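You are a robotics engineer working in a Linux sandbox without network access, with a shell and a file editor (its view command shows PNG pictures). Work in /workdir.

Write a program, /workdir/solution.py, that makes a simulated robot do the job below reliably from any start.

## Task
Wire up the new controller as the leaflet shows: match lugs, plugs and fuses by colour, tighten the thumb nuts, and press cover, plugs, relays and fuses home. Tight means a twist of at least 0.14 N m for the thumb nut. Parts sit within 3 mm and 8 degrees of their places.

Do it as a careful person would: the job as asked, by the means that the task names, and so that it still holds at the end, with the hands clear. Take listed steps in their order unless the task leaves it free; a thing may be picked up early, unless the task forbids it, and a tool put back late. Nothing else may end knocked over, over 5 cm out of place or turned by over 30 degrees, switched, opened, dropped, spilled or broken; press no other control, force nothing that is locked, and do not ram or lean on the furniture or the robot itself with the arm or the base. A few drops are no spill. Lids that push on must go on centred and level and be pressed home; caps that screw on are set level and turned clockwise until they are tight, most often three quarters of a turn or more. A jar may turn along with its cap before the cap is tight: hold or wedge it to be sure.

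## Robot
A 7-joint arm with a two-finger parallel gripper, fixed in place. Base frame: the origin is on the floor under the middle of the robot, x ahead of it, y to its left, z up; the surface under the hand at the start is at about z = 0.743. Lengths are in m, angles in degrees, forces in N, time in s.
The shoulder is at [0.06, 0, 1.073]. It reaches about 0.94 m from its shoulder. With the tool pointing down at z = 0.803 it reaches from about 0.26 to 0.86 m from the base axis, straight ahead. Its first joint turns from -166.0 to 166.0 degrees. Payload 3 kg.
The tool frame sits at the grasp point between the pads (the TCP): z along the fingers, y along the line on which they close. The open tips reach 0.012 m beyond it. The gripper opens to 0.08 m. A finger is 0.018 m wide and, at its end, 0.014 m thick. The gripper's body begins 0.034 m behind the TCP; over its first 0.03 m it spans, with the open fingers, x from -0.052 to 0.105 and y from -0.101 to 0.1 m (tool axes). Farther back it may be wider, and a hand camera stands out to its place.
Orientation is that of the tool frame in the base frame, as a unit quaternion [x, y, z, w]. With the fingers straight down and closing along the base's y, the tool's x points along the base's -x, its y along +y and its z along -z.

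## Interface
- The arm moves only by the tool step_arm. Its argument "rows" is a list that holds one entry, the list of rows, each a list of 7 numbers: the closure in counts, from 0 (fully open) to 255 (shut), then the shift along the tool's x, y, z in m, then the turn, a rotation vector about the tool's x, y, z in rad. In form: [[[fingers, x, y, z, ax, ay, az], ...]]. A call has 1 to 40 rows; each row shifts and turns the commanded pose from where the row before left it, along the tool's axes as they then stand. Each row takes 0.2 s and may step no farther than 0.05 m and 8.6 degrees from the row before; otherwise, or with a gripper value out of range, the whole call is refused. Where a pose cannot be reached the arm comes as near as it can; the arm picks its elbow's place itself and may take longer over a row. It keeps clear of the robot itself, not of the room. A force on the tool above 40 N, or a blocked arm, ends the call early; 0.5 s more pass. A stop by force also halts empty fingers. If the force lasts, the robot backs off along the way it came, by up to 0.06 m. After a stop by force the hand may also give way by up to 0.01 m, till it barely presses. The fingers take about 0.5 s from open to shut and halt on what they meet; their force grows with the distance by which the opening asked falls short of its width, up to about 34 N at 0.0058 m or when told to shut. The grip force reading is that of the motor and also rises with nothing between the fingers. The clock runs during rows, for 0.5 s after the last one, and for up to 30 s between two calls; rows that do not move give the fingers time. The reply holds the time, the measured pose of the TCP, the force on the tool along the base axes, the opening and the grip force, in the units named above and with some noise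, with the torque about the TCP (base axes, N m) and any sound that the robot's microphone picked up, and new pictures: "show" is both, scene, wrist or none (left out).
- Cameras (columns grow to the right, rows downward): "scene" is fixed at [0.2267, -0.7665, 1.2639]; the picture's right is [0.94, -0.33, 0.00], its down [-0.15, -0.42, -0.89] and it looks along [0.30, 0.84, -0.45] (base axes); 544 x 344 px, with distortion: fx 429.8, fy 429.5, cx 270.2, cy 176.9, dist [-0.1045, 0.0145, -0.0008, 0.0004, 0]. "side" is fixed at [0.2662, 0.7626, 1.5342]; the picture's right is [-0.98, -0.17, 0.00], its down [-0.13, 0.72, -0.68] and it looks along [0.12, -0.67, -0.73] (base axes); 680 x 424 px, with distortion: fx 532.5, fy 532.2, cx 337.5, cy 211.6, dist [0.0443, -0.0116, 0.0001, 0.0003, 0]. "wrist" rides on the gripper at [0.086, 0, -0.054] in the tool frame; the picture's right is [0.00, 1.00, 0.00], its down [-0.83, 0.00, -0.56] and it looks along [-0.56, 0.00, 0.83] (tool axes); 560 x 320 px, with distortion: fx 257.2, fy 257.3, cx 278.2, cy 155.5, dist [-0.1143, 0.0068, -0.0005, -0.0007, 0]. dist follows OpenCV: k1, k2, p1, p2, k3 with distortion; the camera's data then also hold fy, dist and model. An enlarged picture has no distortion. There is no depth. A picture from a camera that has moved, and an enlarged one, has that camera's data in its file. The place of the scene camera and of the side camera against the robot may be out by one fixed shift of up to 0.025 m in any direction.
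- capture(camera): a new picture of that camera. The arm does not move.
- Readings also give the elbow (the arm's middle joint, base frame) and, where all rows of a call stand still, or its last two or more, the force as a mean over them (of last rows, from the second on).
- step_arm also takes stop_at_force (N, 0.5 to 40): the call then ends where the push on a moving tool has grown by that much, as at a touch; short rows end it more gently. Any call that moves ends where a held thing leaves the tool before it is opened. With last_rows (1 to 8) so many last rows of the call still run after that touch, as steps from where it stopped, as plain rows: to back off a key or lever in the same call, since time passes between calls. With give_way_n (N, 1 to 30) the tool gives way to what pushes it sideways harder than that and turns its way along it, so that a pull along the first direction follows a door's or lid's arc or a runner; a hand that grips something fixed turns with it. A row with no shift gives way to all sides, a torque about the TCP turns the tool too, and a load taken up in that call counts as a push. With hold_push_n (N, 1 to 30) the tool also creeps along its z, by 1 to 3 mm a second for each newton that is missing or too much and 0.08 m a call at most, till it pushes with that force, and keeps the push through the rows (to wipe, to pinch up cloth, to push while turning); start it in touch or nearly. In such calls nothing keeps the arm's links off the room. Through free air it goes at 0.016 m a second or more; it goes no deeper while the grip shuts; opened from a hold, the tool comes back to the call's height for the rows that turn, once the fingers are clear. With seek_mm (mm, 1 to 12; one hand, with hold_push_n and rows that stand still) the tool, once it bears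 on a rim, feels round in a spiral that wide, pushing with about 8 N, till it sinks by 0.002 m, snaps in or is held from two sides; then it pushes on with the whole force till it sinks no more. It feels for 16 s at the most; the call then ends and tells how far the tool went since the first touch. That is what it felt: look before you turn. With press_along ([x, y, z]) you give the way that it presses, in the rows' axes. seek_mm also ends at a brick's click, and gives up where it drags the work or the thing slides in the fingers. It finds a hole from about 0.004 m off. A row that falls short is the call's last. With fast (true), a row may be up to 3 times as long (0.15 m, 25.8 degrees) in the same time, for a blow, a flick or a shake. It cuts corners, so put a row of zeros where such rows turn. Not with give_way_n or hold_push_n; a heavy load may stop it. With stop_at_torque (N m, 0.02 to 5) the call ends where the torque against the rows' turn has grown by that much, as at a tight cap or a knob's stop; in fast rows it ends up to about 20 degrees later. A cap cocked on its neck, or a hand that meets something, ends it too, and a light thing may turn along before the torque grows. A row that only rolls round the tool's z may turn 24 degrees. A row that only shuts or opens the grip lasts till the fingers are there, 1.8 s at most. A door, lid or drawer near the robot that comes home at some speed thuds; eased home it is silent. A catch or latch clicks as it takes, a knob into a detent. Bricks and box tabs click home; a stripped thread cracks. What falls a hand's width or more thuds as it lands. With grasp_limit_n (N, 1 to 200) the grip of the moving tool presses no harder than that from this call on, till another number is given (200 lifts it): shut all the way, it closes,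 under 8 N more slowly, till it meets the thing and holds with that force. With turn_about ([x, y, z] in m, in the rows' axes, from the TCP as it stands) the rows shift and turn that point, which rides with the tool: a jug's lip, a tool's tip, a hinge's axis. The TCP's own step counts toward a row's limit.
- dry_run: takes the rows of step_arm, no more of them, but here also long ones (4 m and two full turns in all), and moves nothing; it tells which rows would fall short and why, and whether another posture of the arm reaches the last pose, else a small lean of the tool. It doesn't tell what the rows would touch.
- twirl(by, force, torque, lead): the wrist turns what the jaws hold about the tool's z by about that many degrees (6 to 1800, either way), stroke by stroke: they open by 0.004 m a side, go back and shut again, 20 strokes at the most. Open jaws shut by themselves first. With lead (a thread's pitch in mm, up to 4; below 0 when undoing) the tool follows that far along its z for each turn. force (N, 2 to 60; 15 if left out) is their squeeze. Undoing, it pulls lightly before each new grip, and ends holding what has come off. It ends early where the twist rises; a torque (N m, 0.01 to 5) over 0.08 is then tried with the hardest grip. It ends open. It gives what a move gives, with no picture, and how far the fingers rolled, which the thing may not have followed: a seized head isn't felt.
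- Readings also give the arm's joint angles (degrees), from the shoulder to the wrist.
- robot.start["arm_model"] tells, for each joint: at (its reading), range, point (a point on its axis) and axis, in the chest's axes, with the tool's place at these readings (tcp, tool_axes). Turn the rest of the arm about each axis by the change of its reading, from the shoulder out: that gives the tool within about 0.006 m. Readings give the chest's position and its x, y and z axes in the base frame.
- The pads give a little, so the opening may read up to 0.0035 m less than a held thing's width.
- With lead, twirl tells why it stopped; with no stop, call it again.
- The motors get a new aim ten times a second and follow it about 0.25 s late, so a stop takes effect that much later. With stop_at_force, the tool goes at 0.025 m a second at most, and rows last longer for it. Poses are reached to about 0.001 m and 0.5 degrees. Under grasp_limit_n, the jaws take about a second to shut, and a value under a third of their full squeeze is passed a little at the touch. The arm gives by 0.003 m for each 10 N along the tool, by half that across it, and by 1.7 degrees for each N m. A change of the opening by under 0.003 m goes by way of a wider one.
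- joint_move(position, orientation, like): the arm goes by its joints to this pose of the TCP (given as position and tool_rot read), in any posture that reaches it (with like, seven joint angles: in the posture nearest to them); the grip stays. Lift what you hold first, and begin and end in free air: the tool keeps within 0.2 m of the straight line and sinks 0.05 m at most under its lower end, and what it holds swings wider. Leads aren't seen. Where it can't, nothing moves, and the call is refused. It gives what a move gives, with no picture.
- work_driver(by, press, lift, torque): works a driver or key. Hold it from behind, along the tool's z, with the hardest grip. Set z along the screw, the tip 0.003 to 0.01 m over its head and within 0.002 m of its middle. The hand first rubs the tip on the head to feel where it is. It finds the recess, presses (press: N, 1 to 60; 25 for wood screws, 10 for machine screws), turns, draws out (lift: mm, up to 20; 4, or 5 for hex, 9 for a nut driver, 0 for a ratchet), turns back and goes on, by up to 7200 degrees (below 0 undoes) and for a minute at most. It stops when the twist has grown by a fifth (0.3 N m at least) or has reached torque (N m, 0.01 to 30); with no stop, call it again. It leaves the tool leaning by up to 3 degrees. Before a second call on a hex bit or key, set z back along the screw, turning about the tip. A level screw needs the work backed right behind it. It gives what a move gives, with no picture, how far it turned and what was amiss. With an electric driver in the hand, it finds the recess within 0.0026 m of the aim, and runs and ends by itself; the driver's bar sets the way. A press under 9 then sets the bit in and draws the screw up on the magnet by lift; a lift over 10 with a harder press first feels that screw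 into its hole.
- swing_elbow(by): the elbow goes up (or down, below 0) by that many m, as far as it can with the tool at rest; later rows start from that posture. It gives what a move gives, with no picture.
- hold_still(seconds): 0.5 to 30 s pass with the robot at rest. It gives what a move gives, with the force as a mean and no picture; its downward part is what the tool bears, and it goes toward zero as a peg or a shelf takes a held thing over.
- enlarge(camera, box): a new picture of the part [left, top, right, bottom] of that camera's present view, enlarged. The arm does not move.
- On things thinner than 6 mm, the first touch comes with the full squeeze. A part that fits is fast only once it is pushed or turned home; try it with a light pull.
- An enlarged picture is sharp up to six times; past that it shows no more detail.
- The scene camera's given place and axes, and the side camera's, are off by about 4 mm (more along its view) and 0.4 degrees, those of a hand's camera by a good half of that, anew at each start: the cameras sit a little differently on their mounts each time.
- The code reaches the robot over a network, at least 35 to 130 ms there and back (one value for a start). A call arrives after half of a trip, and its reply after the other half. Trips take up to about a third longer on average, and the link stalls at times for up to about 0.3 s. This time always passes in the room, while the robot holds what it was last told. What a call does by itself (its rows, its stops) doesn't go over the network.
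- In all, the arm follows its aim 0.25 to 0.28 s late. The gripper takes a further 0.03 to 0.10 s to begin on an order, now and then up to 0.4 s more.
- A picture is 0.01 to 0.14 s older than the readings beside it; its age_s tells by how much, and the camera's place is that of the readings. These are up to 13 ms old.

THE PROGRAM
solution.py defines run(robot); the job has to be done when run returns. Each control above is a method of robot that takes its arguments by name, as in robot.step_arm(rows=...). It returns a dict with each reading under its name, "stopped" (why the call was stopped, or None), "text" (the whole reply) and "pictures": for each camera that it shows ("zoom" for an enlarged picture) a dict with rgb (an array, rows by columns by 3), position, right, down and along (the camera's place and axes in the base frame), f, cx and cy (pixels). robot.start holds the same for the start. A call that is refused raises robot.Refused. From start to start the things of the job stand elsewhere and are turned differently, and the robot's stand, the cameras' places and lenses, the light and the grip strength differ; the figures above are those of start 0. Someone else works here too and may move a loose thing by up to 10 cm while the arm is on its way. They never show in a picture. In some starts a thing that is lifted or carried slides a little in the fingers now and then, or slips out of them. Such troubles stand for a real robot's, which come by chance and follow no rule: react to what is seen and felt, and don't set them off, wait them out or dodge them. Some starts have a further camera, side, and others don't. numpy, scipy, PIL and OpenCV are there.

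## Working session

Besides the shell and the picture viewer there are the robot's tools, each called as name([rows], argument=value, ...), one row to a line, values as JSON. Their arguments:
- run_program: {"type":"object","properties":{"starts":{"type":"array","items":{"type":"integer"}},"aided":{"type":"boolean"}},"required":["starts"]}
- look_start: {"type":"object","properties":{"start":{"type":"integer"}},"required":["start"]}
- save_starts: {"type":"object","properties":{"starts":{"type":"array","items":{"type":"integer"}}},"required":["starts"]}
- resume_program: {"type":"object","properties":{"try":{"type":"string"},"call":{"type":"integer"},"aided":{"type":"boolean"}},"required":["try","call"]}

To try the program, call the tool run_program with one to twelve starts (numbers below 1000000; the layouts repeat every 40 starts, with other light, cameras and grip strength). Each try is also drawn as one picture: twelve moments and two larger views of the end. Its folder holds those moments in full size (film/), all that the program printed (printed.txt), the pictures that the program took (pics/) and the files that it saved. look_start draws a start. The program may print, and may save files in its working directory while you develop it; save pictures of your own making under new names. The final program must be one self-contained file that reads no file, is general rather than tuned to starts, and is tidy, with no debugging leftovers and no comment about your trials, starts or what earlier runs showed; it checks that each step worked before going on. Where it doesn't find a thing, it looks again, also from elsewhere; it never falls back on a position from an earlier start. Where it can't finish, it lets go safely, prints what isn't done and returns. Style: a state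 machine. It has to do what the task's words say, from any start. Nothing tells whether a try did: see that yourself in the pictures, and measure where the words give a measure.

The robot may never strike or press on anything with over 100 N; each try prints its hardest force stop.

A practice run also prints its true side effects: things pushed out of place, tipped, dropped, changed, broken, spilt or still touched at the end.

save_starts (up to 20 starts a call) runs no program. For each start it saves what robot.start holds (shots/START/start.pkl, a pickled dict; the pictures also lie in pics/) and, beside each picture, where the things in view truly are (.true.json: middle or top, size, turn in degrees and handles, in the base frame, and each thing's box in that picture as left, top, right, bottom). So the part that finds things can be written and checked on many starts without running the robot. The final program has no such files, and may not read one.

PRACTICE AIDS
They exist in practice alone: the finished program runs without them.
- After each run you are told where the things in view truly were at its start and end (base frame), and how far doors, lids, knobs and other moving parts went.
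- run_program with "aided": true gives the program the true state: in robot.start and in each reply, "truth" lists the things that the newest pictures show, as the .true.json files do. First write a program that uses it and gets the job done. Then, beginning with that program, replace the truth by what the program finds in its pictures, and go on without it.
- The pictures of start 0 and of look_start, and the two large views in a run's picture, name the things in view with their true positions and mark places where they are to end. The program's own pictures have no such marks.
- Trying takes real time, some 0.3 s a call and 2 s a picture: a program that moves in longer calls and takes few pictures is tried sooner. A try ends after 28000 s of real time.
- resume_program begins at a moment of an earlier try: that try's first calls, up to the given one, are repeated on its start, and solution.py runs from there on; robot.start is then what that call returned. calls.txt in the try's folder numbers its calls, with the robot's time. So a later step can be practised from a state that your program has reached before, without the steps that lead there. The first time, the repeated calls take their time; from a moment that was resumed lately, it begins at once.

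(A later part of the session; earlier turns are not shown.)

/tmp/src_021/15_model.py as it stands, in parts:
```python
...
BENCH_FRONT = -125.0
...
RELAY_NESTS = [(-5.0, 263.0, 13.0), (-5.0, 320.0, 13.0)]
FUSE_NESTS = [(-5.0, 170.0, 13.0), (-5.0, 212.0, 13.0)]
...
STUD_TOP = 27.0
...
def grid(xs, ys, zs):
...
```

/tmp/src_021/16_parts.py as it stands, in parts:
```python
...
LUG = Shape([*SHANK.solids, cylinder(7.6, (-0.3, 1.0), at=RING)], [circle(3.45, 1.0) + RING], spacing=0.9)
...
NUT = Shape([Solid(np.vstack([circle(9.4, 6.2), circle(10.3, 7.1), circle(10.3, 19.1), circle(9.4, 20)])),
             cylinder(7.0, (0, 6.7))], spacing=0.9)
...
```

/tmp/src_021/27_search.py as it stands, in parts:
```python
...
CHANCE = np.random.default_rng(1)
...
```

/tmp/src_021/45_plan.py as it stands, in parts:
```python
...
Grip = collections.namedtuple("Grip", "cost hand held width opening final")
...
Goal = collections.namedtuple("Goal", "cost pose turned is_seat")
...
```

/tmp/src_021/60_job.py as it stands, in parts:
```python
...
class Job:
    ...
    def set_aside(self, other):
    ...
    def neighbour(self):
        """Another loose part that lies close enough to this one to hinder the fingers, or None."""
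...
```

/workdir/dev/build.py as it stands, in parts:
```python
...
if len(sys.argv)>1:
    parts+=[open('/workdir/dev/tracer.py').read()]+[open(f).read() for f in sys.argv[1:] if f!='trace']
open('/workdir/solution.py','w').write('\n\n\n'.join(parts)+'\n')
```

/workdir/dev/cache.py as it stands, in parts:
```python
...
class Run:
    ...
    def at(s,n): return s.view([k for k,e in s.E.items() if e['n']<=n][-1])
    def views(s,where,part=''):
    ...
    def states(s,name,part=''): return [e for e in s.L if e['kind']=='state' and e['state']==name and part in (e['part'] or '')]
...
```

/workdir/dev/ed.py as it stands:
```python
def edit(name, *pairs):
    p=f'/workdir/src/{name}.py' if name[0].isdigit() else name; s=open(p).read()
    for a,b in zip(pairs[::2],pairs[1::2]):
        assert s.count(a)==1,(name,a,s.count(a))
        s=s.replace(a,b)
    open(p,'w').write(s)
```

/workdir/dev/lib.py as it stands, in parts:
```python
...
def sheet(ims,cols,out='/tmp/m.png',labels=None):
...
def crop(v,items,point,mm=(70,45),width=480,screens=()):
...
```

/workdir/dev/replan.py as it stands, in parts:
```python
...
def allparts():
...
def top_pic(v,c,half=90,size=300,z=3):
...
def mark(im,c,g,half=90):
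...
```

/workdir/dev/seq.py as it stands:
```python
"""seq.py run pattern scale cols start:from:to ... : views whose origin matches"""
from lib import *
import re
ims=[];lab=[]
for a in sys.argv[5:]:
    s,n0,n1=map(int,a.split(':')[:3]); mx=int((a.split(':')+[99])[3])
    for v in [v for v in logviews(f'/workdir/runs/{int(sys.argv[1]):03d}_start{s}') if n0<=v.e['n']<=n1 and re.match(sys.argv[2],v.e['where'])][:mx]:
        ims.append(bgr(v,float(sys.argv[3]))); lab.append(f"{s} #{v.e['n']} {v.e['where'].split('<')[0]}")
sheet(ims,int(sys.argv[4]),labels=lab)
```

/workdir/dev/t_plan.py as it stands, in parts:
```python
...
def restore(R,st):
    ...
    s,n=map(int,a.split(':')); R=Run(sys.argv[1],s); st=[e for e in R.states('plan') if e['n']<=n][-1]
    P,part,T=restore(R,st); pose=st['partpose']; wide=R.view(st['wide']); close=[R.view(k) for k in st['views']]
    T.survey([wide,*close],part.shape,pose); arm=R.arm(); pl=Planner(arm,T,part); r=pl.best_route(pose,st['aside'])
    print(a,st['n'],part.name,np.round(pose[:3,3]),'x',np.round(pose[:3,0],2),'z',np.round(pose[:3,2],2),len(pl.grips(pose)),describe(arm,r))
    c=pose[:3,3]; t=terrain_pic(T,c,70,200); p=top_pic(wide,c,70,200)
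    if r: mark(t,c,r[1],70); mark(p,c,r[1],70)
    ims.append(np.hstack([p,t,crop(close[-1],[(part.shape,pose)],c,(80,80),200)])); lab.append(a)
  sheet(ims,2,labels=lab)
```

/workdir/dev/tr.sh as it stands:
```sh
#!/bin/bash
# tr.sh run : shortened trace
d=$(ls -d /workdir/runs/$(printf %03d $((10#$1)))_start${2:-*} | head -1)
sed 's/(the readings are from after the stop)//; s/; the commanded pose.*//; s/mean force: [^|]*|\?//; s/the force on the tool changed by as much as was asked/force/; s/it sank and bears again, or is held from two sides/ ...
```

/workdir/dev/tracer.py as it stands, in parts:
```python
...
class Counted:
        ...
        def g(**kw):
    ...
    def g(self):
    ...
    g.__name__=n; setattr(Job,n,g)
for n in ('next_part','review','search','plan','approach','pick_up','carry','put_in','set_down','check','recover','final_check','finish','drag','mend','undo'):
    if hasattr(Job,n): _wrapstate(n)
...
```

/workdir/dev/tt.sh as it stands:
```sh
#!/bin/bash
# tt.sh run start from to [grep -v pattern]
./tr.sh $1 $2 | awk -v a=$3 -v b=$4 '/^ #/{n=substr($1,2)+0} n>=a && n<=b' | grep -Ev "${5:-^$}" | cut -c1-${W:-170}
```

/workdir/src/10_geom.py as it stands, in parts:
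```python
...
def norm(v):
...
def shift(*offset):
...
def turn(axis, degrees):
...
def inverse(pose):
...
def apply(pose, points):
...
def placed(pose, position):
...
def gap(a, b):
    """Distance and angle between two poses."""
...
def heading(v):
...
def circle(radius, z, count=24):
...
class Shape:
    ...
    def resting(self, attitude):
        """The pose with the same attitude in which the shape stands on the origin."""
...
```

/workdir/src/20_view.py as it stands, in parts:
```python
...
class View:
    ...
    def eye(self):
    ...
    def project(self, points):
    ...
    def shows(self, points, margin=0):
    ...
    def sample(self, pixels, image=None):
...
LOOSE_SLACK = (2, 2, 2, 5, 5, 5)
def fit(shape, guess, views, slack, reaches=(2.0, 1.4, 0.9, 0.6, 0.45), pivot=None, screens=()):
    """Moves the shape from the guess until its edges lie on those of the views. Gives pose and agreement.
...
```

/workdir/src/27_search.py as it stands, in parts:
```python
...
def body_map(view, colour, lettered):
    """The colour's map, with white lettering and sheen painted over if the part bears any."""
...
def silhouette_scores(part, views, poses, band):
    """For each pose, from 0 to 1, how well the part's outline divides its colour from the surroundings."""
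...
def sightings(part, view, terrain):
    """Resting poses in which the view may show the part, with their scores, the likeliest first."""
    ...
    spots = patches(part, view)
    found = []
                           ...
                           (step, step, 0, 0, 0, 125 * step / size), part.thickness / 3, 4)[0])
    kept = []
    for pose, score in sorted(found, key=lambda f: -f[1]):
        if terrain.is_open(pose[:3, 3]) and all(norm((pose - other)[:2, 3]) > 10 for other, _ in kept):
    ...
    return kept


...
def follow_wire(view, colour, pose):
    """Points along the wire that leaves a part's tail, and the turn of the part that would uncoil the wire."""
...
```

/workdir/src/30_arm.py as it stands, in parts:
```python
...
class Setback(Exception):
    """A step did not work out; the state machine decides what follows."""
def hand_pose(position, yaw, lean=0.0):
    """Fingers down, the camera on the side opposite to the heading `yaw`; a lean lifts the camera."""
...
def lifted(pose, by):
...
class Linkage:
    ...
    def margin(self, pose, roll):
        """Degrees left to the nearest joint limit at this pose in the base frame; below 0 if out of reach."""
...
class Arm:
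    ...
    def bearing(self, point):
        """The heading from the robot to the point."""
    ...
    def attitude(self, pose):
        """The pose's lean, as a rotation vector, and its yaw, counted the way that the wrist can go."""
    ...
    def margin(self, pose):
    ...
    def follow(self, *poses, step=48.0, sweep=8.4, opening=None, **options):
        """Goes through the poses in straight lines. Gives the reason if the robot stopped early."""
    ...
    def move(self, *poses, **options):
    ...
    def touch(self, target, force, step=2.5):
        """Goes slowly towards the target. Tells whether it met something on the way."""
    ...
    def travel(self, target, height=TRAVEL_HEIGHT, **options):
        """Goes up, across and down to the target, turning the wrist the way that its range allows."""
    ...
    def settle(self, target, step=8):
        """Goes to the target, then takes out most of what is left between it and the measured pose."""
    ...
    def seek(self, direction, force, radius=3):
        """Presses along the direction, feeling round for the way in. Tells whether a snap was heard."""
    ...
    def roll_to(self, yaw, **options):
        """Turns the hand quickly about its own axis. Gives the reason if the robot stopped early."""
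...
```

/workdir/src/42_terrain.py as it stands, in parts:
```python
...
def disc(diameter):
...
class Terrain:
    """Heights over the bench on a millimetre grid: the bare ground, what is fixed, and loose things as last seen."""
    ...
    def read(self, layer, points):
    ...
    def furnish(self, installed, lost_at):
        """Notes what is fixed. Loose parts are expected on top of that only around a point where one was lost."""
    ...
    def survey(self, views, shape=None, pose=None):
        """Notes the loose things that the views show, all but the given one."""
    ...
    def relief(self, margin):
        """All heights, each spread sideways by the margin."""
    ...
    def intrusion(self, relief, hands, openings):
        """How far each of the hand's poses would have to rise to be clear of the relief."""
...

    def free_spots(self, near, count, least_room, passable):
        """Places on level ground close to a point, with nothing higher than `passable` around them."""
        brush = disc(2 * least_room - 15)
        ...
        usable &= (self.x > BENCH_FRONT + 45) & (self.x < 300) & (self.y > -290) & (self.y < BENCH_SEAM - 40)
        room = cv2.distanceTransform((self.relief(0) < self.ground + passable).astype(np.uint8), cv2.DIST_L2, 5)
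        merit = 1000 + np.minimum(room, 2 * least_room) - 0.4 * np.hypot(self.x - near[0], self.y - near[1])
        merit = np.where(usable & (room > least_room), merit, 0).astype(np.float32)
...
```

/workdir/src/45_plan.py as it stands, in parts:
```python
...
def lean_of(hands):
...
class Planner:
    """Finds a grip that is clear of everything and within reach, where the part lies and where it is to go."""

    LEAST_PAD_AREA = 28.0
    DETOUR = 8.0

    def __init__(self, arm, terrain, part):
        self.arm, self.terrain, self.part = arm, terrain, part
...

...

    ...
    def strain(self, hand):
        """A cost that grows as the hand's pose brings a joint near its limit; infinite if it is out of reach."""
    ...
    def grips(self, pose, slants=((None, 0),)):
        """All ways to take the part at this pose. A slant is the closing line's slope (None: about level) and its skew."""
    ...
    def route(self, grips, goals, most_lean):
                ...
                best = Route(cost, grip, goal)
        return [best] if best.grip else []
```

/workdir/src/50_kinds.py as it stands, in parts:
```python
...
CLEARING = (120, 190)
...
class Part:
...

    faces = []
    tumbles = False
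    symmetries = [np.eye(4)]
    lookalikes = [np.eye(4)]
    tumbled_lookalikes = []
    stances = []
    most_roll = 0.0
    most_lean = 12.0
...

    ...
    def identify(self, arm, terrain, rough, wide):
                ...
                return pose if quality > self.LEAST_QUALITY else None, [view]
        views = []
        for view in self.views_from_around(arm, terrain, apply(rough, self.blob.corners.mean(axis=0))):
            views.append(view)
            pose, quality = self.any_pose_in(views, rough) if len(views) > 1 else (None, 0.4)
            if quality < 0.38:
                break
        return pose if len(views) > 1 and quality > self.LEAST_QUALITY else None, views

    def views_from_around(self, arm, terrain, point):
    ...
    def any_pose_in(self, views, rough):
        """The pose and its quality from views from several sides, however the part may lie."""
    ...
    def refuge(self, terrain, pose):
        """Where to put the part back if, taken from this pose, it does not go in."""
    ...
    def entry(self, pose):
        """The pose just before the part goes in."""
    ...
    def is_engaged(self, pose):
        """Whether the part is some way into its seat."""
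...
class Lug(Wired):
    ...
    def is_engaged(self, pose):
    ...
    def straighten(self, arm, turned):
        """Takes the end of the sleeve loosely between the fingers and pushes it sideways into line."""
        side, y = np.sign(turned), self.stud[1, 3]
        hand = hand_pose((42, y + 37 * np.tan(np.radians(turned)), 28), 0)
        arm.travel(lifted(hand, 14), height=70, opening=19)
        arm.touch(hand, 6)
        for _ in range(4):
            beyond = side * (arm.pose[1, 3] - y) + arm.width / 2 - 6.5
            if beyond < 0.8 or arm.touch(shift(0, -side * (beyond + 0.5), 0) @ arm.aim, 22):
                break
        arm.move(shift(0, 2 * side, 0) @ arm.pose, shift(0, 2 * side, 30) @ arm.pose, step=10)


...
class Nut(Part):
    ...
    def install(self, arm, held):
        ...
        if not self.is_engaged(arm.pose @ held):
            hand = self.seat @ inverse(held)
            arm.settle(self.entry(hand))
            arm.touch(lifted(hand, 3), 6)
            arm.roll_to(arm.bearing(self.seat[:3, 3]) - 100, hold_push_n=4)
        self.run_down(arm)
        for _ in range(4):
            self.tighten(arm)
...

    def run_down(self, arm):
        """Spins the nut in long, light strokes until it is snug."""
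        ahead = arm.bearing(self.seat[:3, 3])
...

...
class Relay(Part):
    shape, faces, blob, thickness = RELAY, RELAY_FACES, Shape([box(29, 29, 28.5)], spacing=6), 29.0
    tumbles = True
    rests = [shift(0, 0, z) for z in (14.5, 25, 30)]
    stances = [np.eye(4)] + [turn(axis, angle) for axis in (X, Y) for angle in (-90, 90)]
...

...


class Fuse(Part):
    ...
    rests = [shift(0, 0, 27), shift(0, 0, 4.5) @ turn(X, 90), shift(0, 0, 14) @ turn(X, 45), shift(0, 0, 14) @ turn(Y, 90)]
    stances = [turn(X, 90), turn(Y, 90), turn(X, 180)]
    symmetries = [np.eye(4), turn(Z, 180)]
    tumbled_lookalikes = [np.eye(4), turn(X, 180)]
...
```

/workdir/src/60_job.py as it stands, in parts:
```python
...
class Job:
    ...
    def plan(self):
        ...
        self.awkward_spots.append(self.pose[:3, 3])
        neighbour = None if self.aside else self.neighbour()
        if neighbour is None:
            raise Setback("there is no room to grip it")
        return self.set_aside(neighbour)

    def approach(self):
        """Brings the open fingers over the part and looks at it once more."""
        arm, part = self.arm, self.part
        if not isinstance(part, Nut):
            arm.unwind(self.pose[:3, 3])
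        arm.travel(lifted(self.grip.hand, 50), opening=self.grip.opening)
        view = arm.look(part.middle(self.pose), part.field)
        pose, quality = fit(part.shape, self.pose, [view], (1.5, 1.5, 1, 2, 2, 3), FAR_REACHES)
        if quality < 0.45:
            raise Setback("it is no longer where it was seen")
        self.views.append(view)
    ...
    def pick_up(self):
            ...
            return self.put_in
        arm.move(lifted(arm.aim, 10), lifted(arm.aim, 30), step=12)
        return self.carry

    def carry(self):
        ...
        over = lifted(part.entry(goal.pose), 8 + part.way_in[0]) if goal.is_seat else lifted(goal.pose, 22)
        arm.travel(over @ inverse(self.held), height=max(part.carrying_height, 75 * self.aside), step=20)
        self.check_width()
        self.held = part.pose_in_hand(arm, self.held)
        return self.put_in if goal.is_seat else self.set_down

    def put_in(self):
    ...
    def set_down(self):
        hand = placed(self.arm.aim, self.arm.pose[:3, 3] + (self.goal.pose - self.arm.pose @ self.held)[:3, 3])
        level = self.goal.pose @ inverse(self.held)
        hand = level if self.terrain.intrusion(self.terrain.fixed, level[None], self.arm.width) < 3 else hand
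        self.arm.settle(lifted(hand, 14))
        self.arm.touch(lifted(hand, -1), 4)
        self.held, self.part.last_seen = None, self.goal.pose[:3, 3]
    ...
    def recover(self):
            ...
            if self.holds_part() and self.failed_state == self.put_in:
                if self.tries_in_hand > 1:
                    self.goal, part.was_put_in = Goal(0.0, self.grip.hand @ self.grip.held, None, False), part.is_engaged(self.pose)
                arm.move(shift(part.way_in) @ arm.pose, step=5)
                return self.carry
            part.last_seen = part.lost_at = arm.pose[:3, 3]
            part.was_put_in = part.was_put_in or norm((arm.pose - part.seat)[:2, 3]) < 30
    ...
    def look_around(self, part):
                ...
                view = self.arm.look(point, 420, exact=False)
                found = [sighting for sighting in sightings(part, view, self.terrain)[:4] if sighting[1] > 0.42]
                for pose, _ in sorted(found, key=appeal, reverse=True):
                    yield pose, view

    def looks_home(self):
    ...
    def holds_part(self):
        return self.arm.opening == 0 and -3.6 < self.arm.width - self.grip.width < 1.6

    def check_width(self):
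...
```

View /tmp/m.png

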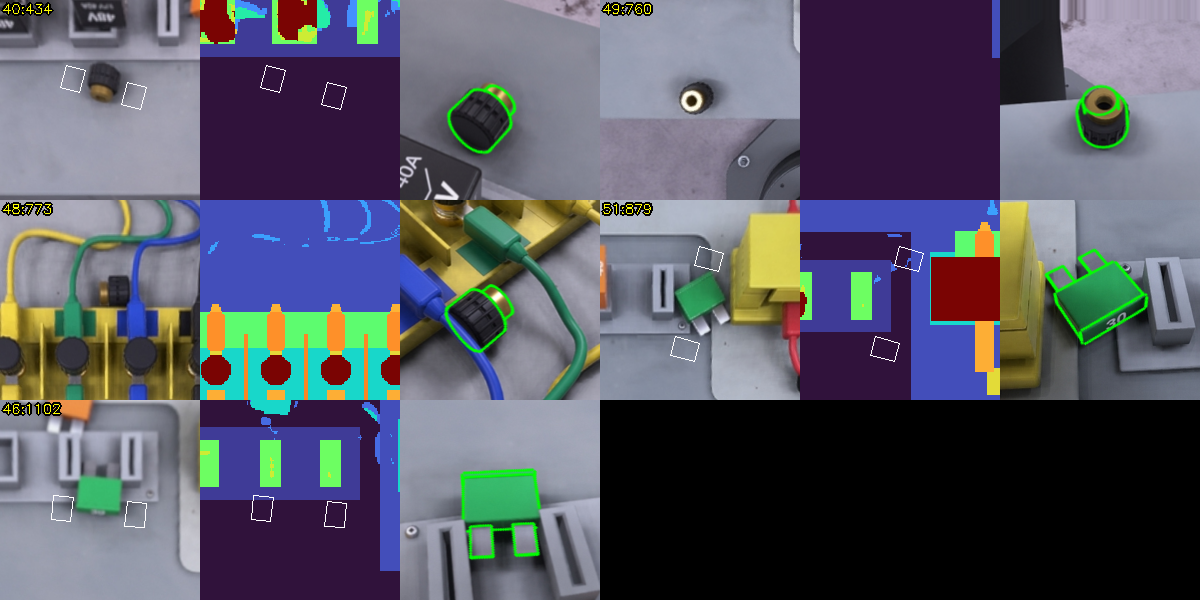

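```bash
cd /workdir/dev && cat > /tmp/e2.py <<'E'
import sys; sys.path.insert(0,'/workdir/dev')
from ed import edit
edit('42_terrain',
'''    def free_spots(self, near, count, least_room, passable):
''','''    def room(self, passable):
        """For each place, the distance to the bench's edge or to the nearest thing higher than `passable`."""
        free = (self.relief(0) < self.ground + passable) & (self.x > BENCH_FRONT)
        return cv2.distanceTransform(free.astype(np.uint8), cv2.DIST_L2, 5)

    def free_spots(self, near, count, least_room, passable):
''',
'''        room = cv2.distanceTransform((self.relief(0) < self.ground + passable).astype(np.uint8), cv2.DIST_L2, 5)
''','''        room = self.room(passable)
''')
edit('45_plan',
'''        return [best] if best.grip else []
''','''        return [best] if best.grip else []

    def way_out(self, pose):
        """The level direction in which the part is most easily drawn towards open ground."""
        terrain, room = self.terrain, self.terrain.room(6)

        def hindrance(way):
            swept = apply(pose, self.part.shape.points[::4]) + np.linspace(4 * way, self.DRAG * way, 8)[:, None]
            blocked = terrain.read(terrain.fixed, swept) > swept[..., 2] + 1.5
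            return 1000 * blocked.mean() - min(40, terrain.read(room, swept[-1].mean(axis=0))) + CHANCE.uniform(0, 5)

        return min(circle(1, 0, 16), key=hindrance)

    def touch_point(self, pose, way):
        """The hand's pose with the shut fingertips on top of the part, from which they can draw it that way, or None."""
        corners = apply(pose, self.part.blob.corners)
        top = np.r_[corners[:, :2].mean(axis=0), corners[:, 2].max()]
        offsets = sorted(grid(range(-9, 10, 3), range(-9, 10, 3), [12.2]), key=lambda offset: norm(offset + 3 * way))
        hands = np.array([hand_pose(top + offset, yaw) for offset in offsets for yaw in range(0, 360, 15)])
        for by in np.linspace(0, self.DRAG, 5):
            hands = hands[self.terrain.intrusion(self.terrain.fixed, shift(by * way) @ hands, 3) < -0.5]
        return next((hand for hand in hands if self.strain(hand) < 1.5), None)
''',
'''    DETOUR = 8.0
''','''    DETOUR = 8.0
    DRAG = 32.0
''')
edit('50_kinds',
'''        views = []
        for view in self.views_from_around(arm, terrain, apply(rough, self.blob.corners.mean(axis=0))):
            views.append(view)
            pose, quality = self.any_pose_in(views, rough) if len(views) > 1 else (None, 0.4)
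            if quality < 0.38:
                break
        return pose if len(views) > 1 and quality > self.LEAST_QUALITY else None, views
''','''        views, found = [], [(rough, 0.0)]
        for view in self.views_from_around(arm, terrain, apply(rough, self.blob.corners.mean(axis=0))):
            views.append(view)
            if len(views) > 1:
                found.append(self.any_pose_in(views, found[-1][0] if found[-1][1] > self.LEAST_QUALITY else rough))
                if found[-1][1] < 0.38 or (found[-1][1] > 0.7 and not self.is_keyed):
                    break
        return next((pose for pose, quality in found[::-1] if quality > self.LEAST_QUALITY), None), views
''',
'''    tumbles = False
''','''    tumbles = is_keyed = False
''',
'''    tumbles = True
    rests = [shift(0, 0, z) for z in (14.5, 25, 30)]''','''    tumbles = is_keyed = True
    rests = [shift(0, 0, z) for z in (14.5, 25, 30)]
    nests = [shift(nest) @ shift(0, 0, 14.5) for nest in RELAY_NESTS]''',
'''    stances = [turn(X, 90), turn(Y, 90), turn(X, 180)]
''','''    nests = [shift(nest) @ shift(0, 0, 12) for nest in FUSE_NESTS]
    stances = [turn(X, 90), turn(Y, 90), turn(X, 180)]
''',
'''    stances = []
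''','''    nests = []
    stances = []
''',
'''        """Takes the end of the sleeve loosely between the fingers and pushes it sideways into line."""
        side, y = np.sign(turned), self.stud[1, 3]
        hand = hand_pose((42, y + 37 * np.tan(np.radians(turned)), 28), 0)
        arm.travel(lifted(hand, 14), height=70, opening=19)
        arm.touch(hand, 6)
        for _ in range(4):
            beyond = side * (arm.pose[1, 3] - y) + arm.width / 2 - 6.5
            if beyond < 0.8 or arm.touch(shift(0, -side * (beyond + 0.5), 0) @ arm.aim, 22):
                break
''','''        """Dips an edge of the shut fingertips beside the sleeve and rakes the sleeve into line."""
        side, y = np.sign(turned), self.stud[1, 3]
        edge = np.array([8.8 * side, 0, 12.2])
        hand = hand_pose((41.5, y + 40 * np.sin(np.radians(turned)) + 10 * side, 19), 90, -25 * side) @ shift(-edge)
        arm.travel(lifted(hand, 14), height=75, opening=1)
        arm.touch(hand, 6)
        for _ in range(4):
            beyond = side * (apply(arm.pose, edge)[1] - y) - 7.1
            if beyond < 0.6 or arm.touch(shift(0, -side * (beyond + 0.3), 0) @ arm.aim, 25):
                break
''',
'''            hand = self.seat @ inverse(held)
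            arm.settle(self.entry(hand))
            arm.touch(lifted(hand, 3), 6)
            arm.roll_to(arm.bearing(self.seat[:3, 3]) - 100, hold_push_n=4)
        self.run_down(arm)
''','''            self.start_thread(arm, held)
        self.run_down(arm)
''',
'''    def run_down(self, arm):
''','''    def start_thread(self, arm, held):
        """Sets the nut on the stud and turns it until it holds against a light pull."""
        def spun(hand, by):
            return [self.seat @ turn(Z, angle) @ inverse(self.seat) @ hand for angle in np.linspace(0, by, 2 + int(abs(by) / 8))[1:]]

        hand = self.entry(self.seat) @ inverse(held)
        hand = spun(hand, arm.bearing(self.seat[:3, 3]) + 175 - arm.attitude(hand)[1])[-1]
        for attempt in range(3):
            arm.travel(lifted(hand, 4), height=0)
            arm.settle(hand)
            arm.touch(lifted(hand, -7), 6)
            if attempt or (arm.pose @ held)[2, 3] > STUD_TOP - 0.5:
                arm.seek(-Z, 5)
            arm.follow(*spun(arm.aim, -270), hold_push_n=4)
            if arm.touch(lifted(arm.pose, 5), 9, step=1):
                return arm.move(lifted(arm.aim, -1))
        raise Setback("its thread does not catch")

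    def run_down(self, arm):
''')
edit('60_job',
'''        neighbour = None if self.aside else self.neighbour()
        if neighbour is None:
            raise Setback("there is no room to grip it")
        return self.set_aside(neighbour)
''','''        neighbour = None if self.aside else self.neighbour()
        return self.drag if neighbour is None else self.set_aside(neighbour)

    def drag(self):
        """Where no grip has room: presses the fingertips on the part and draws it towards open ground."""
        arm, planner = self.arm, Planner(self.arm, self.terrain, self.part)
        way = planner.way_out(self.pose)
        hand = planner.touch_point(self.pose, way)
        if hand is not None:
            arm.travel(lifted(hand, 12), opening=1)
            arm.touch(lifted(hand, -6), 4)
            arm.follow(shift(planner.DRAG * way) @ arm.aim, step=5, hold_push_n=7)
            self.part.last_seen = self.pose[:3, 3] + planner.DRAG * way
        raise Setback("there was no room to grip it")
''',
'''        arm.move(lifted(arm.aim, 10), lifted(arm.aim, 30), step=12)
''','''        if part.tumbles and any(gap(failed, grip.hand)[0] < 15 for failed in part.failed_grips[:-1]):
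            arm.touch(shift(8 * Planner(arm, self.terrain, part).way_out(self.pose) + Z) @ arm.aim, 25)
        arm.move(lifted(arm.aim, 10), lifted(arm.aim, 30), step=12)
''',
'''        return self.put_in if goal.is_seat else self.set_down
''','''        if goal.is_seat and not self.has_room(goal.pose @ inverse(self.held)):
            print(f"{part.name}: it has slid in the fingers")
            part.setbacks += 1
            return self.put_back
        return self.put_in if goal.is_seat else self.set_down

    def put_back(self):
        self.goal = Goal(0.0, self.part.refuge(self.terrain, self.grip.hand @ self.grip.held), None, False)
        self.part.was_put_in = self.part.is_engaged(self.goal.pose)
        return self.carry
''',
'''        arm.travel(over @ inverse(self.held), height=max(part.carrying_height, 75 * self.aside), step=20)
''','''        arm.travel(self.hand_for(over), height=max(part.carrying_height, 75 * self.aside), step=20)
''',
'''        hand = placed(self.arm.aim, self.arm.pose[:3, 3] + (self.goal.pose - self.arm.pose @ self.held)[:3, 3])
        level = self.goal.pose @ inverse(self.held)
        hand = level if self.terrain.intrusion(self.terrain.fixed, level[None], self.arm.width) < 3 else hand
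        self.arm.settle(lifted(hand, 14))
''','''        hand = self.hand_for(self.goal.pose)
        self.arm.settle(lifted(hand, 14))
''',
'''                if self.tries_in_hand > 1:
                    self.goal, part.was_put_in = Goal(0.0, self.grip.hand @ self.grip.held, None, False), part.is_engaged(self.pose)
                arm.move(shift(part.way_in) @ arm.pose, step=5)
                return self.carry
''','''                arm.move(shift(part.way_in) @ arm.pose, step=5)
                return self.put_back if self.tries_in_hand > 1 else self.carry
''',
'''        return self.arm.opening == 0 and -3.6 < self.arm.width - self.grip.width < 1.6
''','''        doubt = 0 if self.goal.is_seat else self.grip.doubt
        return self.arm.opening == 0 and max(2, self.grip.width - 3.6 - doubt) < self.arm.width < self.grip.width + 1.6 + doubt

    def has_room(self, hand):
        return self.terrain.intrusion(self.terrain.fixed, hand[None], self.arm.width)[0] < 3 and self.arm.margin(hand) > 0

    def hand_for(self, pose):
        """The hand's pose that brings the held part to this pose or, if there is no room for that, at least to its place."""
        exact, planned = pose @ inverse(self.held), pose @ inverse(self.grip.held)
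        return exact if self.has_room(exact) else shift((pose - planned @ self.held)[:3, 3]) @ planned
''',
'''                found = [sighting for sighting in sightings(part, view, self.terrain)[:4] if sighting[1] > 0.42]
                for pose, _ in sorted(found, key=appeal, reverse=True):
                    yield pose, view
''','''                least = 0.33 if part.setbacks and spots is likely else 0.42
                found = [sighting for sighting in sightings(part, view, self.terrain)[:4] if sighting[1] > least]
                for pose, _ in sorted(found, key=appeal, reverse=True):
                    yield pose, view
''')
edit('27_search',
'''    kept = []
    for pose, score in sorted(found''','''    for nest in part.nests:
        if view.shows(nest[:3, 3]):
            inside = view.project([apply(nest, part.blob.points / 2)])
            found.append((nest, 0.65 * view.sample(inside, body_map(view, part.colour, bool(part.faces))).mean()))
    kept = []
    for pose, score in sorted(found''')
edit('/workdir/dev/tracer.py',"'drag','mend'","'drag','put_back','mend'")
edit('/workdir/dev/t_plan.py',"    if r: mark(t,c,r[1],70); mark(p,c,r[1],70)\n",
"""    if r: mark(t,c,r[1],70); mark(p,c,r[1],70)
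    way=pl.way_out(pose); h=pl.touch_point(pose,way); print('  way',way.round(2),h is not None and (h[:3,3].round(),round(arm.attitude(h)[1])), 'spots',T.free_spots(CLEARING,2,38,3))
    if not r and h is not None: mark(p,c,Grip(0,h,0,0,0,1,0),70)
""","T.survey([wide,*close],part.shape,pose);","T.seen[:]=True; T.survey([wide,*close],part.shape,pose);")
E
python /tmp/e2.py && time python t_plan.py 21 49:760 48:773 51:879 46:1102
```

```text
49:760 760 thumb nut on the red stud [-109.  201.   17.] x [0.79 0.6  0.11] z [ 0.07  0.1  -0.99] 214 None
  way [1. 0. 0.] (array([-111.,  202.,   25.]), 0) spots [array([120., 189.,   0.]), array([170., 190.,   0.])]
48:773 773 thumb nut on the red stud [ 50. -16.  11.] x [1.   0.01 0.  ] z [ 0.01 -1.   -0.07] 0 None
  way [1. 0. 0.] (array([ 47., -29.,  33.]), 45) spots [array([212., 143.,   0.]), array([ 85., 294.,  -3.])]
51:879 879 green fuse [ -7. 144.   4.] x [-0.5   0.87  0.02] z [0.87 0.5  0.03] 0 cost 19.4 w29/52 y75 l-2 m45 -> [169. 180.   4.] y-60 l-0 m39
  way [-1.  0.  0.] (array([ -4., 144.,  21.]), 0) spots [array([120., 190.,   0.]), array([169., 180.,   0.])]
46:1102 1094 green fuse [-30. 192.   9.] x [-0.09 -1.    0.  ] z [-1.    0.09 -0.03] 74 cost 16.4 w29/38 y175 l-14 m43 -> [165. 161.   4.] y30 l-15 m40
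  way [-1.  0.  0.] (array([-27., 192.,  25.]), 15) spots [array([124., 190.,   0.]), array([165., 161.,   0.])]
real	0m23.400s
user	0m22.211s
sys	0m1.373s
```

```bash
cd /workdir/dev && python - <<'E'
from ed import edit
edit('45_plan','''            hands = hands[self.terrain.intrusion(self.terrain.fixed, shift(by * way) @ hands, 3) < -0.5]
''','''            hands = hands[self.terrain.intrusion(relief, shift(by * way) @ hands, 1) < -0.5]
''','''        for by in np.linspace(0, self.DRAG, 5):
''','''        relief = cv2.dilate(self.terrain.fixed, disc(7))
        for by in np.linspace(0, self.DRAG, 5):
''')
from t_plan import *
R=Run(21,49); st=[e for e in R.states('plan') if e['n']<=760][-1]
P,part,T=restore(R,st); pose=st['partpose']; T.seen[:]=True; arm=R.arm(); pl=Planner(arm,T,part)
G=pl.grips(pose); print(sorted({int(lean_of(g.hand)*np.sign(g.hand[2,0])) for g in G}))
place=shift(120,190,0)@NUT.resting(turn(X,90)); G2=pl.grips(place); print(sorted({(int(lean_of(g.hand)*np.sign(g.hand[2,0])),round(g.hand[2,3])) for g in G2}))
for lean in range(-50,51,10):
    h=hand_pose((120,190,10.3),0,lean)@shift(0,0,-3); print(lean,T.intrusion(T.fixed,h[None],25).round(1),end=' ')
E
```

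```text
[-37, -36, -35, -34, -33, -32, -31, -30, -29, -28, -27, -26, -25, -24, -23, -22, -21, -20, -19, -18, -17, -16, -15, -14, -13, -12, -11, -10, -9, -8, -7, -6, -5, -4, -3, -2, -1, 0, 1, 2, 3, 4, 5, 6, 7, 8, 9, 10, 11, 12, 13, 14, 15, 16, 17, 18, 19, 20, 21, 22, 23, 24, 25, 26, 27, 28, 29, 30, 31, 32, 33, 34, 35, 36, 37, 38, 39, 40, 41, 42, 43, 44, 45, 46, 47, 48, 49, 50, 51, 52]
[(-40, 23), (-40, 26), (-35, 17), (-30, 16), (-25, 16), (-20, 15), (-10, 14), (-5, 14), (0, 13), (5, 14), (10, 14), (20, 15), (25, 16), (30, 16), (35, 16), (40, 16), (50, 15)]
-50 [42.6] -40 [21.9] -30 [2.1] -20 [1.4] -10 [0.3] 0 [-1.1] 10 [0.3] 20 [1.4] 30 [2.1] 40 [2.4] 50 [2.4] 
```

```bash
cd /workdir/dev && python - <<'E'
from ed import edit
edit('50_kinds','stances = [np.eye(4), turn(X, 90)]','stances = [turn(Y, angle) for angle in (0, 90, -90)]','Z, (-5, 5), [(0, 0, 10)]','Z, [-90], [(0, 0, 10)]')
E
time python t_plan.py 21 49:760 48:773; cat ex/*.py | head -40; ls ex
```

```text
49:760 760 thumb nut on the red stud [-109.  201.   17.] x [0.79 0.6  0.11] z [ 0.07  0.1  -0.99] 205 cost 29.0 w21/30 y232 l-33 m21 -> [170. 190.  10.] y-60 l50 m39
  way [ 0.92 -0.38  0.  ] (array([-111.,  202.,   25.]), 0) spots [array([120., 189.,   0.]), array([170., 190.,   0.])]
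48:773 773 thumb nut on the red stud [ 50. -16.  11.] x [1.   0.01 0.  ] z [ 0.01 -1.   -0.07] 0 cost 34.9 w21/30 y-92 l28 m58 -> [212. 143.  10.] y-30 l20 m55
  way [1. 0. 0.] (array([ 47., -26.,  33.]), 60) spots [array([212., 143.,   0.]), array([ 85., 294.,  -3.])]
real	0m13.228s
user	0m12.787s
sys	0m0.580s
cat: 'ex/*.py': No such file or directory
ls: cannot access 'ex': No such file or directory
```

```bash
cd /workdir/dev && for s in 42 47 51; do echo "-- $s"; grep "route\|^== plan\|^[a-z]" ../runs/021_start$s/trace.txt | grep -v "^   fit" | awk '/^== plan/{p=$3" "$4" "$7; next} {print p, $0}' | grep "lug" | cut -c1-140 | head -16; done; python seq.py 21 look_around 0.5 4 47:0:900:8 51:0:150:4
```

```text
-- 42
black lug 17,    route cost 7.9 w11/21 y-90 l0 m10 -> seat y0 l0 m43 coil 90
blue lug 38,    route cost 8.0 w11/21 y-83 l1 m18 -> seat y-0 l-0 m43 coil 83
blue lug 38, green lug: the red lug is in the way
red lug 73,    route cost 17.9 w11/21 y164 l0 m57 -> [269. 147.   6.] y-56 l0 m46 coil -164
green lug 95,    route cost 18.4 w11/20 y0 l23 m60 -> [111.  41.   6.] y145 l-0 m50 coil 365
green lug 95, green lug: the fingers do not hold it as planned
green lug 123,    route cost 19.5 w11/25 y13 l13 m60 -> [112.  40.   5.] y157 l-0 m49 coil 353
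green lug 150,    route cost 19.9 w11/22 y-39 l-3 m46 -> [110.  49.   8.] y180 l-10 m12 coil 218
green lug 150, green lug: the yellow lug is in the way
yellow lug 178,    route cost 10.5 w11/20 y94 l0 m60 -> [217. 166.   6.] y78 l-0 m56 coil 86
green lug 201,    route cost 19.4 w11/20 y-9 l-8 m37 -> [110.  49.   8.] y211 l-10 m38 coil 369
green lug 226,    route cost 18.6 w11/20 y5 l-15 m39 -> [99.  0.  7.] y157 l-10 m26 coil None
green lug 248,    route cost 15.6 w11/18 y-29 l-17 m22 -> [100.   0.   8.] y0 l10 m50 coil None
green lug 272,    route cost 20.7 w11/22 y166 l16 m32 -> [100.   0.   8.] y162 l-10 m20 coil None
green lug 272, green lug: the fingers do not hold it as planned
green lug 291,    route cost 20.6 w11/22 y-12 l-16 m32 -> [100.   0.   8.] y-16 l-10 m46 coil None
-- 47
 black lug: it is nowhere to be seen
 black lug: it is nowhere to be seen
 black lug: it is nowhere to be seen
 black lug: it is nowhere to be seen
 black lug: it is nowhere to be seen
 black lug: it is nowhere to be seen
 black lug: it is nowhere to be seen
 black lug: it is nowhere to be seen
 black lug: it is nowhere to be seen
-- 51
black lug 29,    route cost 13.7 w11/20 y-119 l9 m6 -> seat y180 l10 m18 coil 299
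black lug 29, black lug: stopped in row 29: the held thing left the tool; the commanded pose is now the measured one
black lug 51,    route cost 11.2 w11/20 y2 l-10 m33 -> seat y180 l0 m24 coil 177
black lug 51, black lug: the fingers meet something beside it
black lug 87,    route cost 11.0 w11/21 y-17 l-9 m37 -> seat y180 l-0 m24 coil 197
blue lug 112,    route cost 8.0 w11/21 y86 l9 m59 -> seat y180 l10 m28 coil 94
green lug 129,    route cost 7.5 w11/20 y-89 l1 m13 -> seat y-0 l0 m48 coil 89
yellow lug 150,    route cost 7.7 w11/20 y89 l10 m52 -> seat y180 l10 m33 coil 91
red lug 175,    route cost 6.2 w11/20 y74 l-11 m48 -> seat y0 l-10 m34 coil None
red lug 175, red lug: the fingers do not hold it as planned
red lug 193,    route cost 9.8 w11/20 y77 l10 m44 -> seat y-0 l10 m59 coil -77
white plug 646,    route cost 2.4 w20/29 y72 l1 m58 -> seat y-0 l0 m52 coil None
orange plug 666,    route cost 5.3 w20/29 y78 l1 m57 -> seat y-0 l0 m53 coil None
purple plug 684,    route cost 5.5 w20/29 y85 l0 m50 -> seat y0 l-0 m54 coil None
```

View /tmp/m.png

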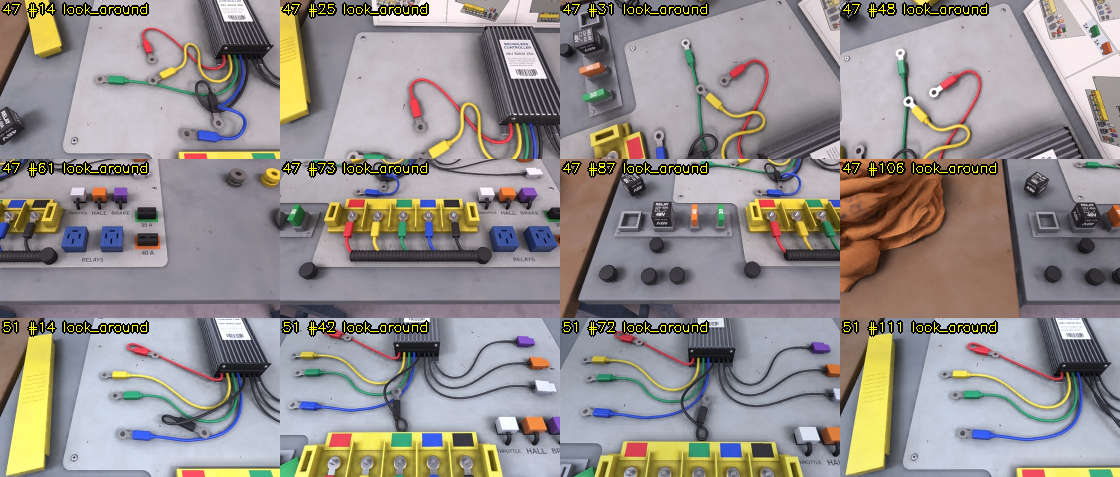

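```bash
cd /workdir/dev && cat > t_coil.py <<'E'
from t_plan import *
ims=[];lab=[]
for a in sys.argv[2:]:
    s,n=map(int,a.split(':')); R=Run(sys.argv[1],s); st=[e for e in R.states('plan') if e['n']<=n][-1]
    P,part,T=restore(R,st); pose=st['partpose']; wide=R.view(st['wide']); c=pose[:3,3]
    path,coil=follow_wire(wide,part.colour,pose); p=top_pic(wide,c,70,300)
    for k,q in enumerate(path): cv2.circle(p,tuple(np.int32((70-(q[1::-1]-c[1::-1]))*300/140).tolist()),1,(255,255,255) if k<12 else (255,0,255),-1)
    ims.append(p); lab.append(f'{a} coil {coil:.0f} hd {heading(pose[:3,0]):.0f}')
sheet(ims,4,labels=lab)
E
python t_coil.py 21 42:95 42:123 42:150 42:201 42:226 42:248 51:29 51:51
```

```text
(no output)
```

View /tmp/m.png

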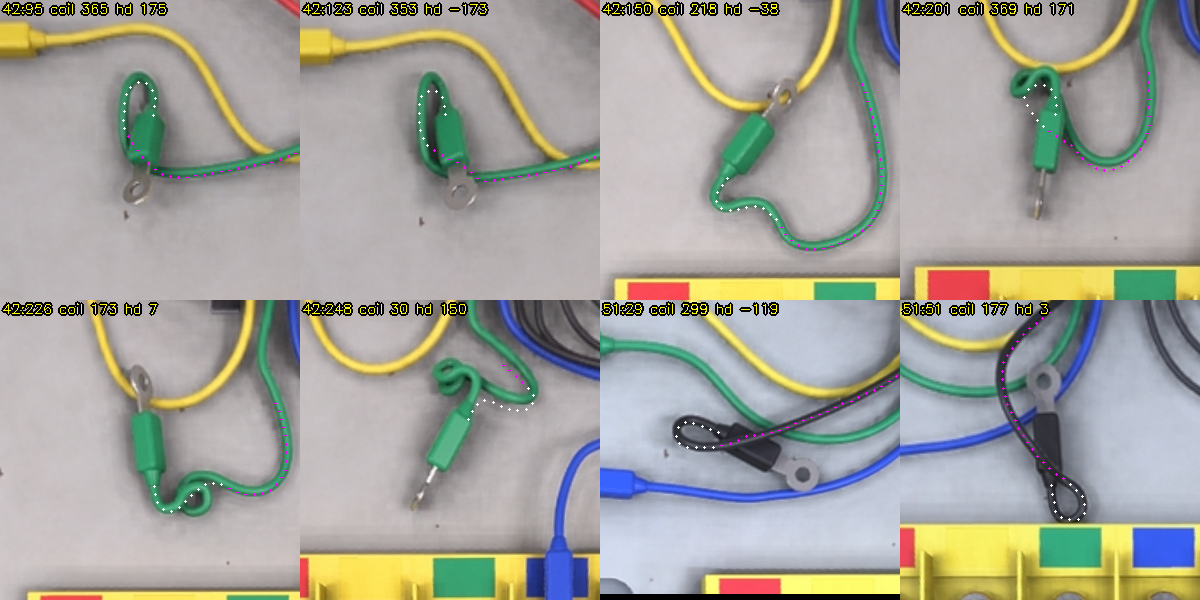

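```bash
cd /workdir/dev && W=150 ./tt.sh 21 47 14 60 'travel|look<' | head -40; cat t_id2.py | head -30; python seq.py 21 'identify|views_from' 0.55 4 47:14:32:8
```

```text
 #14 view 6 look_around<search at [150. 150. 5.]
 #15 view 7 identify<identify at [352. -85. 6.]
 fit identify q0.00 at[351.7 -84.8 5.5] x[0.95 -0.31 0. ] z[0. 0. 1.]
 #16 view 8 identify<identify at [104. 46. 6.]
 fit identify q0.39 at[104.4 45.7 5.6] x[0.99 -0.13 0.06] z[-0.07 -0.04 1. ]
 #18 view 9 views_from_around<identify at [104. 46. 6.]
 #20 view 10 views_from_around<identify at [104. 46. 6.]
 fit any_pose_in q0.30 at[106. 46.7 11.5] x[-0.66 0.46 0.59] z[-0.04 -0.81 0.59]
 #22 view 11 identify<identify at [131. 373. 2.]
 fit identify q0.20 at[131.4 373.8 2.6] x[1. -0.04 0. ] z[-0.01 -0.08 1. ]
 #23 view 12 identify<identify at [26. 143. 2.]
 fit identify q0.19 at[26.3 141.5 2.5] x[-1. -0.03 0. ] z[0. -0. 1.]
 #25 view 13 look_around<search at [260. 130. 5.]
 #26 view 14 identify<identify at [464. 375. 2.]
 fit identify q0.11 at[465.7 375.5 2.6] x[0.95 0.3 -0.01] z[0.01 0.01 1. ]
 #27 view 15 identify<identify at [230. -94. 6.]
 fit identify q0.00 at[229.7 -94.3 5.5] x[-0.01 1. 0. ] z[0. 0. 1.]
 #28 view 16 identify<identify at [366. 181. 2.]
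 fit identify q0.24 at[367. 181.5 2.5] x[-0.04 1. -0.01] z[-0.02 0.01 1. ]
 #29 view 17 identify<identify at [366. 125. 2.]
 fit identify q0.27 at[365.6 124.7 2.5] x[-0.02 -1. 0. ] z[-0.06 0. 1. ]
 #31 view 18 look_around<search at [150. 150. 5.]
 #32 view 19 identify<identify at [366. 133. 2.]
 fit identify q0.36 at[365.9 133.2 2.3] x[-0.01 1. 0.01] z[-0.22 -0.01 0.97]
 #35 view 20 views_from_around<identify at [366. 133. 2.]
 #37 view 21 views_from_around<identify at [366. 133. 2.]
 fit any_pose_in q0.27 at[366.8 136.2 10.9] x[-0.01 1. 0.03] z[-0.07 0.03 -1. ]
 #39 view 22 identify<identify at [366. 172. 2.]
 fit identify q0.18 at[366.7 171.7 2.6] x[-0.05 1. -0.02] z[0. 0.02 1. ]
 #40 view 23 identify<identify at [43. 54. 6.]
 fit identify q0.55 at[45.2 54.7 5.4] x[-0.12 -0.99 -0. ] z[0.04 -0.01 1. ]
 #42 view 24 views_from_around<identify at [43. 54. 6.]
 #44 view 25 views_from_around<identify at [43. 54. 6.]
 fit any_pose_in q0.31 at[47.7 50.6 5.6] x[-0.03 1. -0.02] z[0.43 -0.01 -0.9 ]
 #46 view 26 identify<identify at [-8. 333. 2.]
 fit identify q0.24 at[-9.2 333.2 2.5] x[1. 0.06 0. ] z[-0. 0.02 1. ]
 #48 view 27 look_around<search at [260. 130. 5.]
 #49 view 28 identify<identify at [64. 343. 2.]
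 fit identify q0.26 at[65.6 342.3 2.4] x[0.73 0.69 -0.01] z[-0. 0.01 1. ]
 #50 view 29 identify<identify at [111. 53. 6.]
from t_plan import *
import time
def load(run):
    for k,s in enumerate(pickle.load(open(f'/tmp/id_{run}.pkl','rb'))):
        m=Mount(); m.__dict__.update(s['mount']); P=allparts(); sc=scenery([P[n] for n in s['st']['done'] if n!=s['st']['part']])
        def get(s=s,m=m,sc=sc):
            vs=[mkview(e,m) for e in s['views']]
            for v in vs: v.screens+=sc
            return vs
        yield k,s,P[s['st']['part']],get
if __name__=='__main__':
  ims=[];lab=[]
  for k,s,part,get in load(sys.argv[1]):
    if sys.argv[2] not in part.name or (len(sys.argv)>3 and str(k) not in sys.argv[3:]): continue
    vs=get(); t=time.time(); p,q=part.any_pose_in(vs[:2],s['rough'])
    ims.append(crop(vs[0],[(part.shape,p)] if q else [],s['rough'][:3,3],(75,60),150)); lab.append(f"{k} s{s['start']} {part.name[:3]} {q:.2f}".replace(" s"," ").replace("0.",".")+f" {silhouette_scores(part,vs[:2],p[None],1.5)[0]:.2f}"[2:])
  sheet(ims,9,labels=lab)
```

View /tmp/m.png

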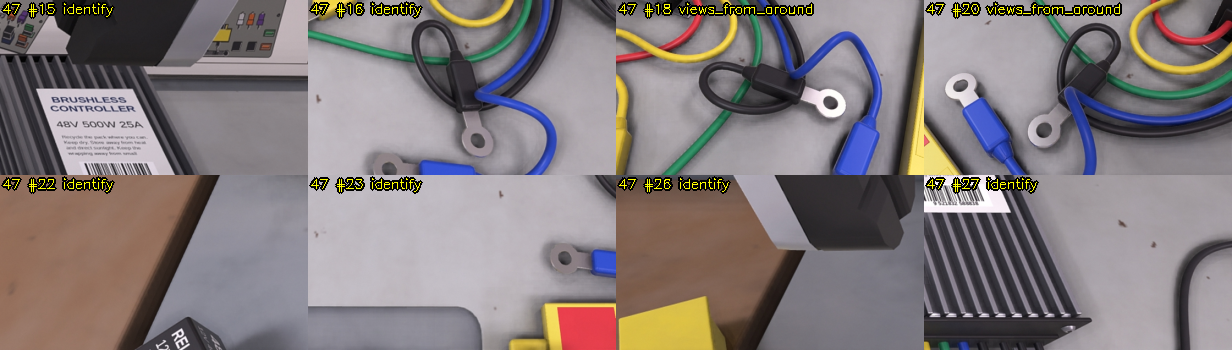

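```bash
cd /workdir/dev && cat > /tmp/t.py <<'E'
import sys; sys.path.insert(0,'/workdir/dev')
from t_plan import *
import time
R=Run(21,47); P=allparts(); part=P['black lug']; T=Terrain(); T.furnish([],None); ims=[]
for n in (14,31):
    t=time.time(); S=sightings(part,R.at(n),T); print([(p[:3,3].round().tolist(),round(heading(p[:3,0])),round(s,2)) for p,s in S[:5]],time.time()-t)
rough=shift(104,46,5.5)@turn(Z,-8); vs=[R.at(18),R.at(20)]
for k in range(4):
    t=time.time(); p,q=part.any_pose_in(vs,rough); print(p[:3,3],p[:3,0],q,fit(LUG,p,vs,LOOSE_SLACK)[1],silhouette_scores(part,vs,p[None],1.5),time.time()-t)
    ims.append(crop(vs[0],[(LUG,p)],rough[:3,3],(90,70),280))
sheet(ims,4)
E
python /tmp/t.py
```

```text
[([352.0, -85.0, 6.0], -17, np.float64(0.69)), ([104.0, 46.0, 6.0], -9, np.float64(0.57)), ([154.0, -4.0, 6.0], 161, np.float64(0.55)), ([131.0, 373.0, 2.0], 179, np.float64(0.54)), ([27.0, 143.0, 2.0], -1, np.float64(0.54))] 0.2718465328216553
[([366.0, 130.0, 2.0], -92, np.float64(0.69)), ([366.0, 195.0, 2.0], -92, np.float64(0.68)), ([-9.0, 333.0, 2.0], -179, np.float64(0.57)), ([44.0, 58.0, 6.0], -98, np.float64(0.56)), ([-3.0, 372.0, 2.0], 177, np.float64(0.51))] 0.26380228996276855
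[103.37  44.41   6.5 ] [-0.99 -0.05 -0.1 ] 0.6166944583257039 0.7549234135667396 [0.37] 2.1940388679504395
[103.37  44.4    6.48] [-0.99 -0.05 -0.1 ] 0.6217427333196004 0.7527352297592997 [0.37] 2.0359578132629395
[106.65  55.88  12.69] [-0.4  -0.48  0.78] 0.3885542168674699 0.41260744985673353 [0.46] 2.0048515796661377
[103.37  44.4    6.48] [-0.99 -0.05 -0.1 ] 0.621506937344869 0.7527352297592997 [0.37] 2.0632524490356445
```

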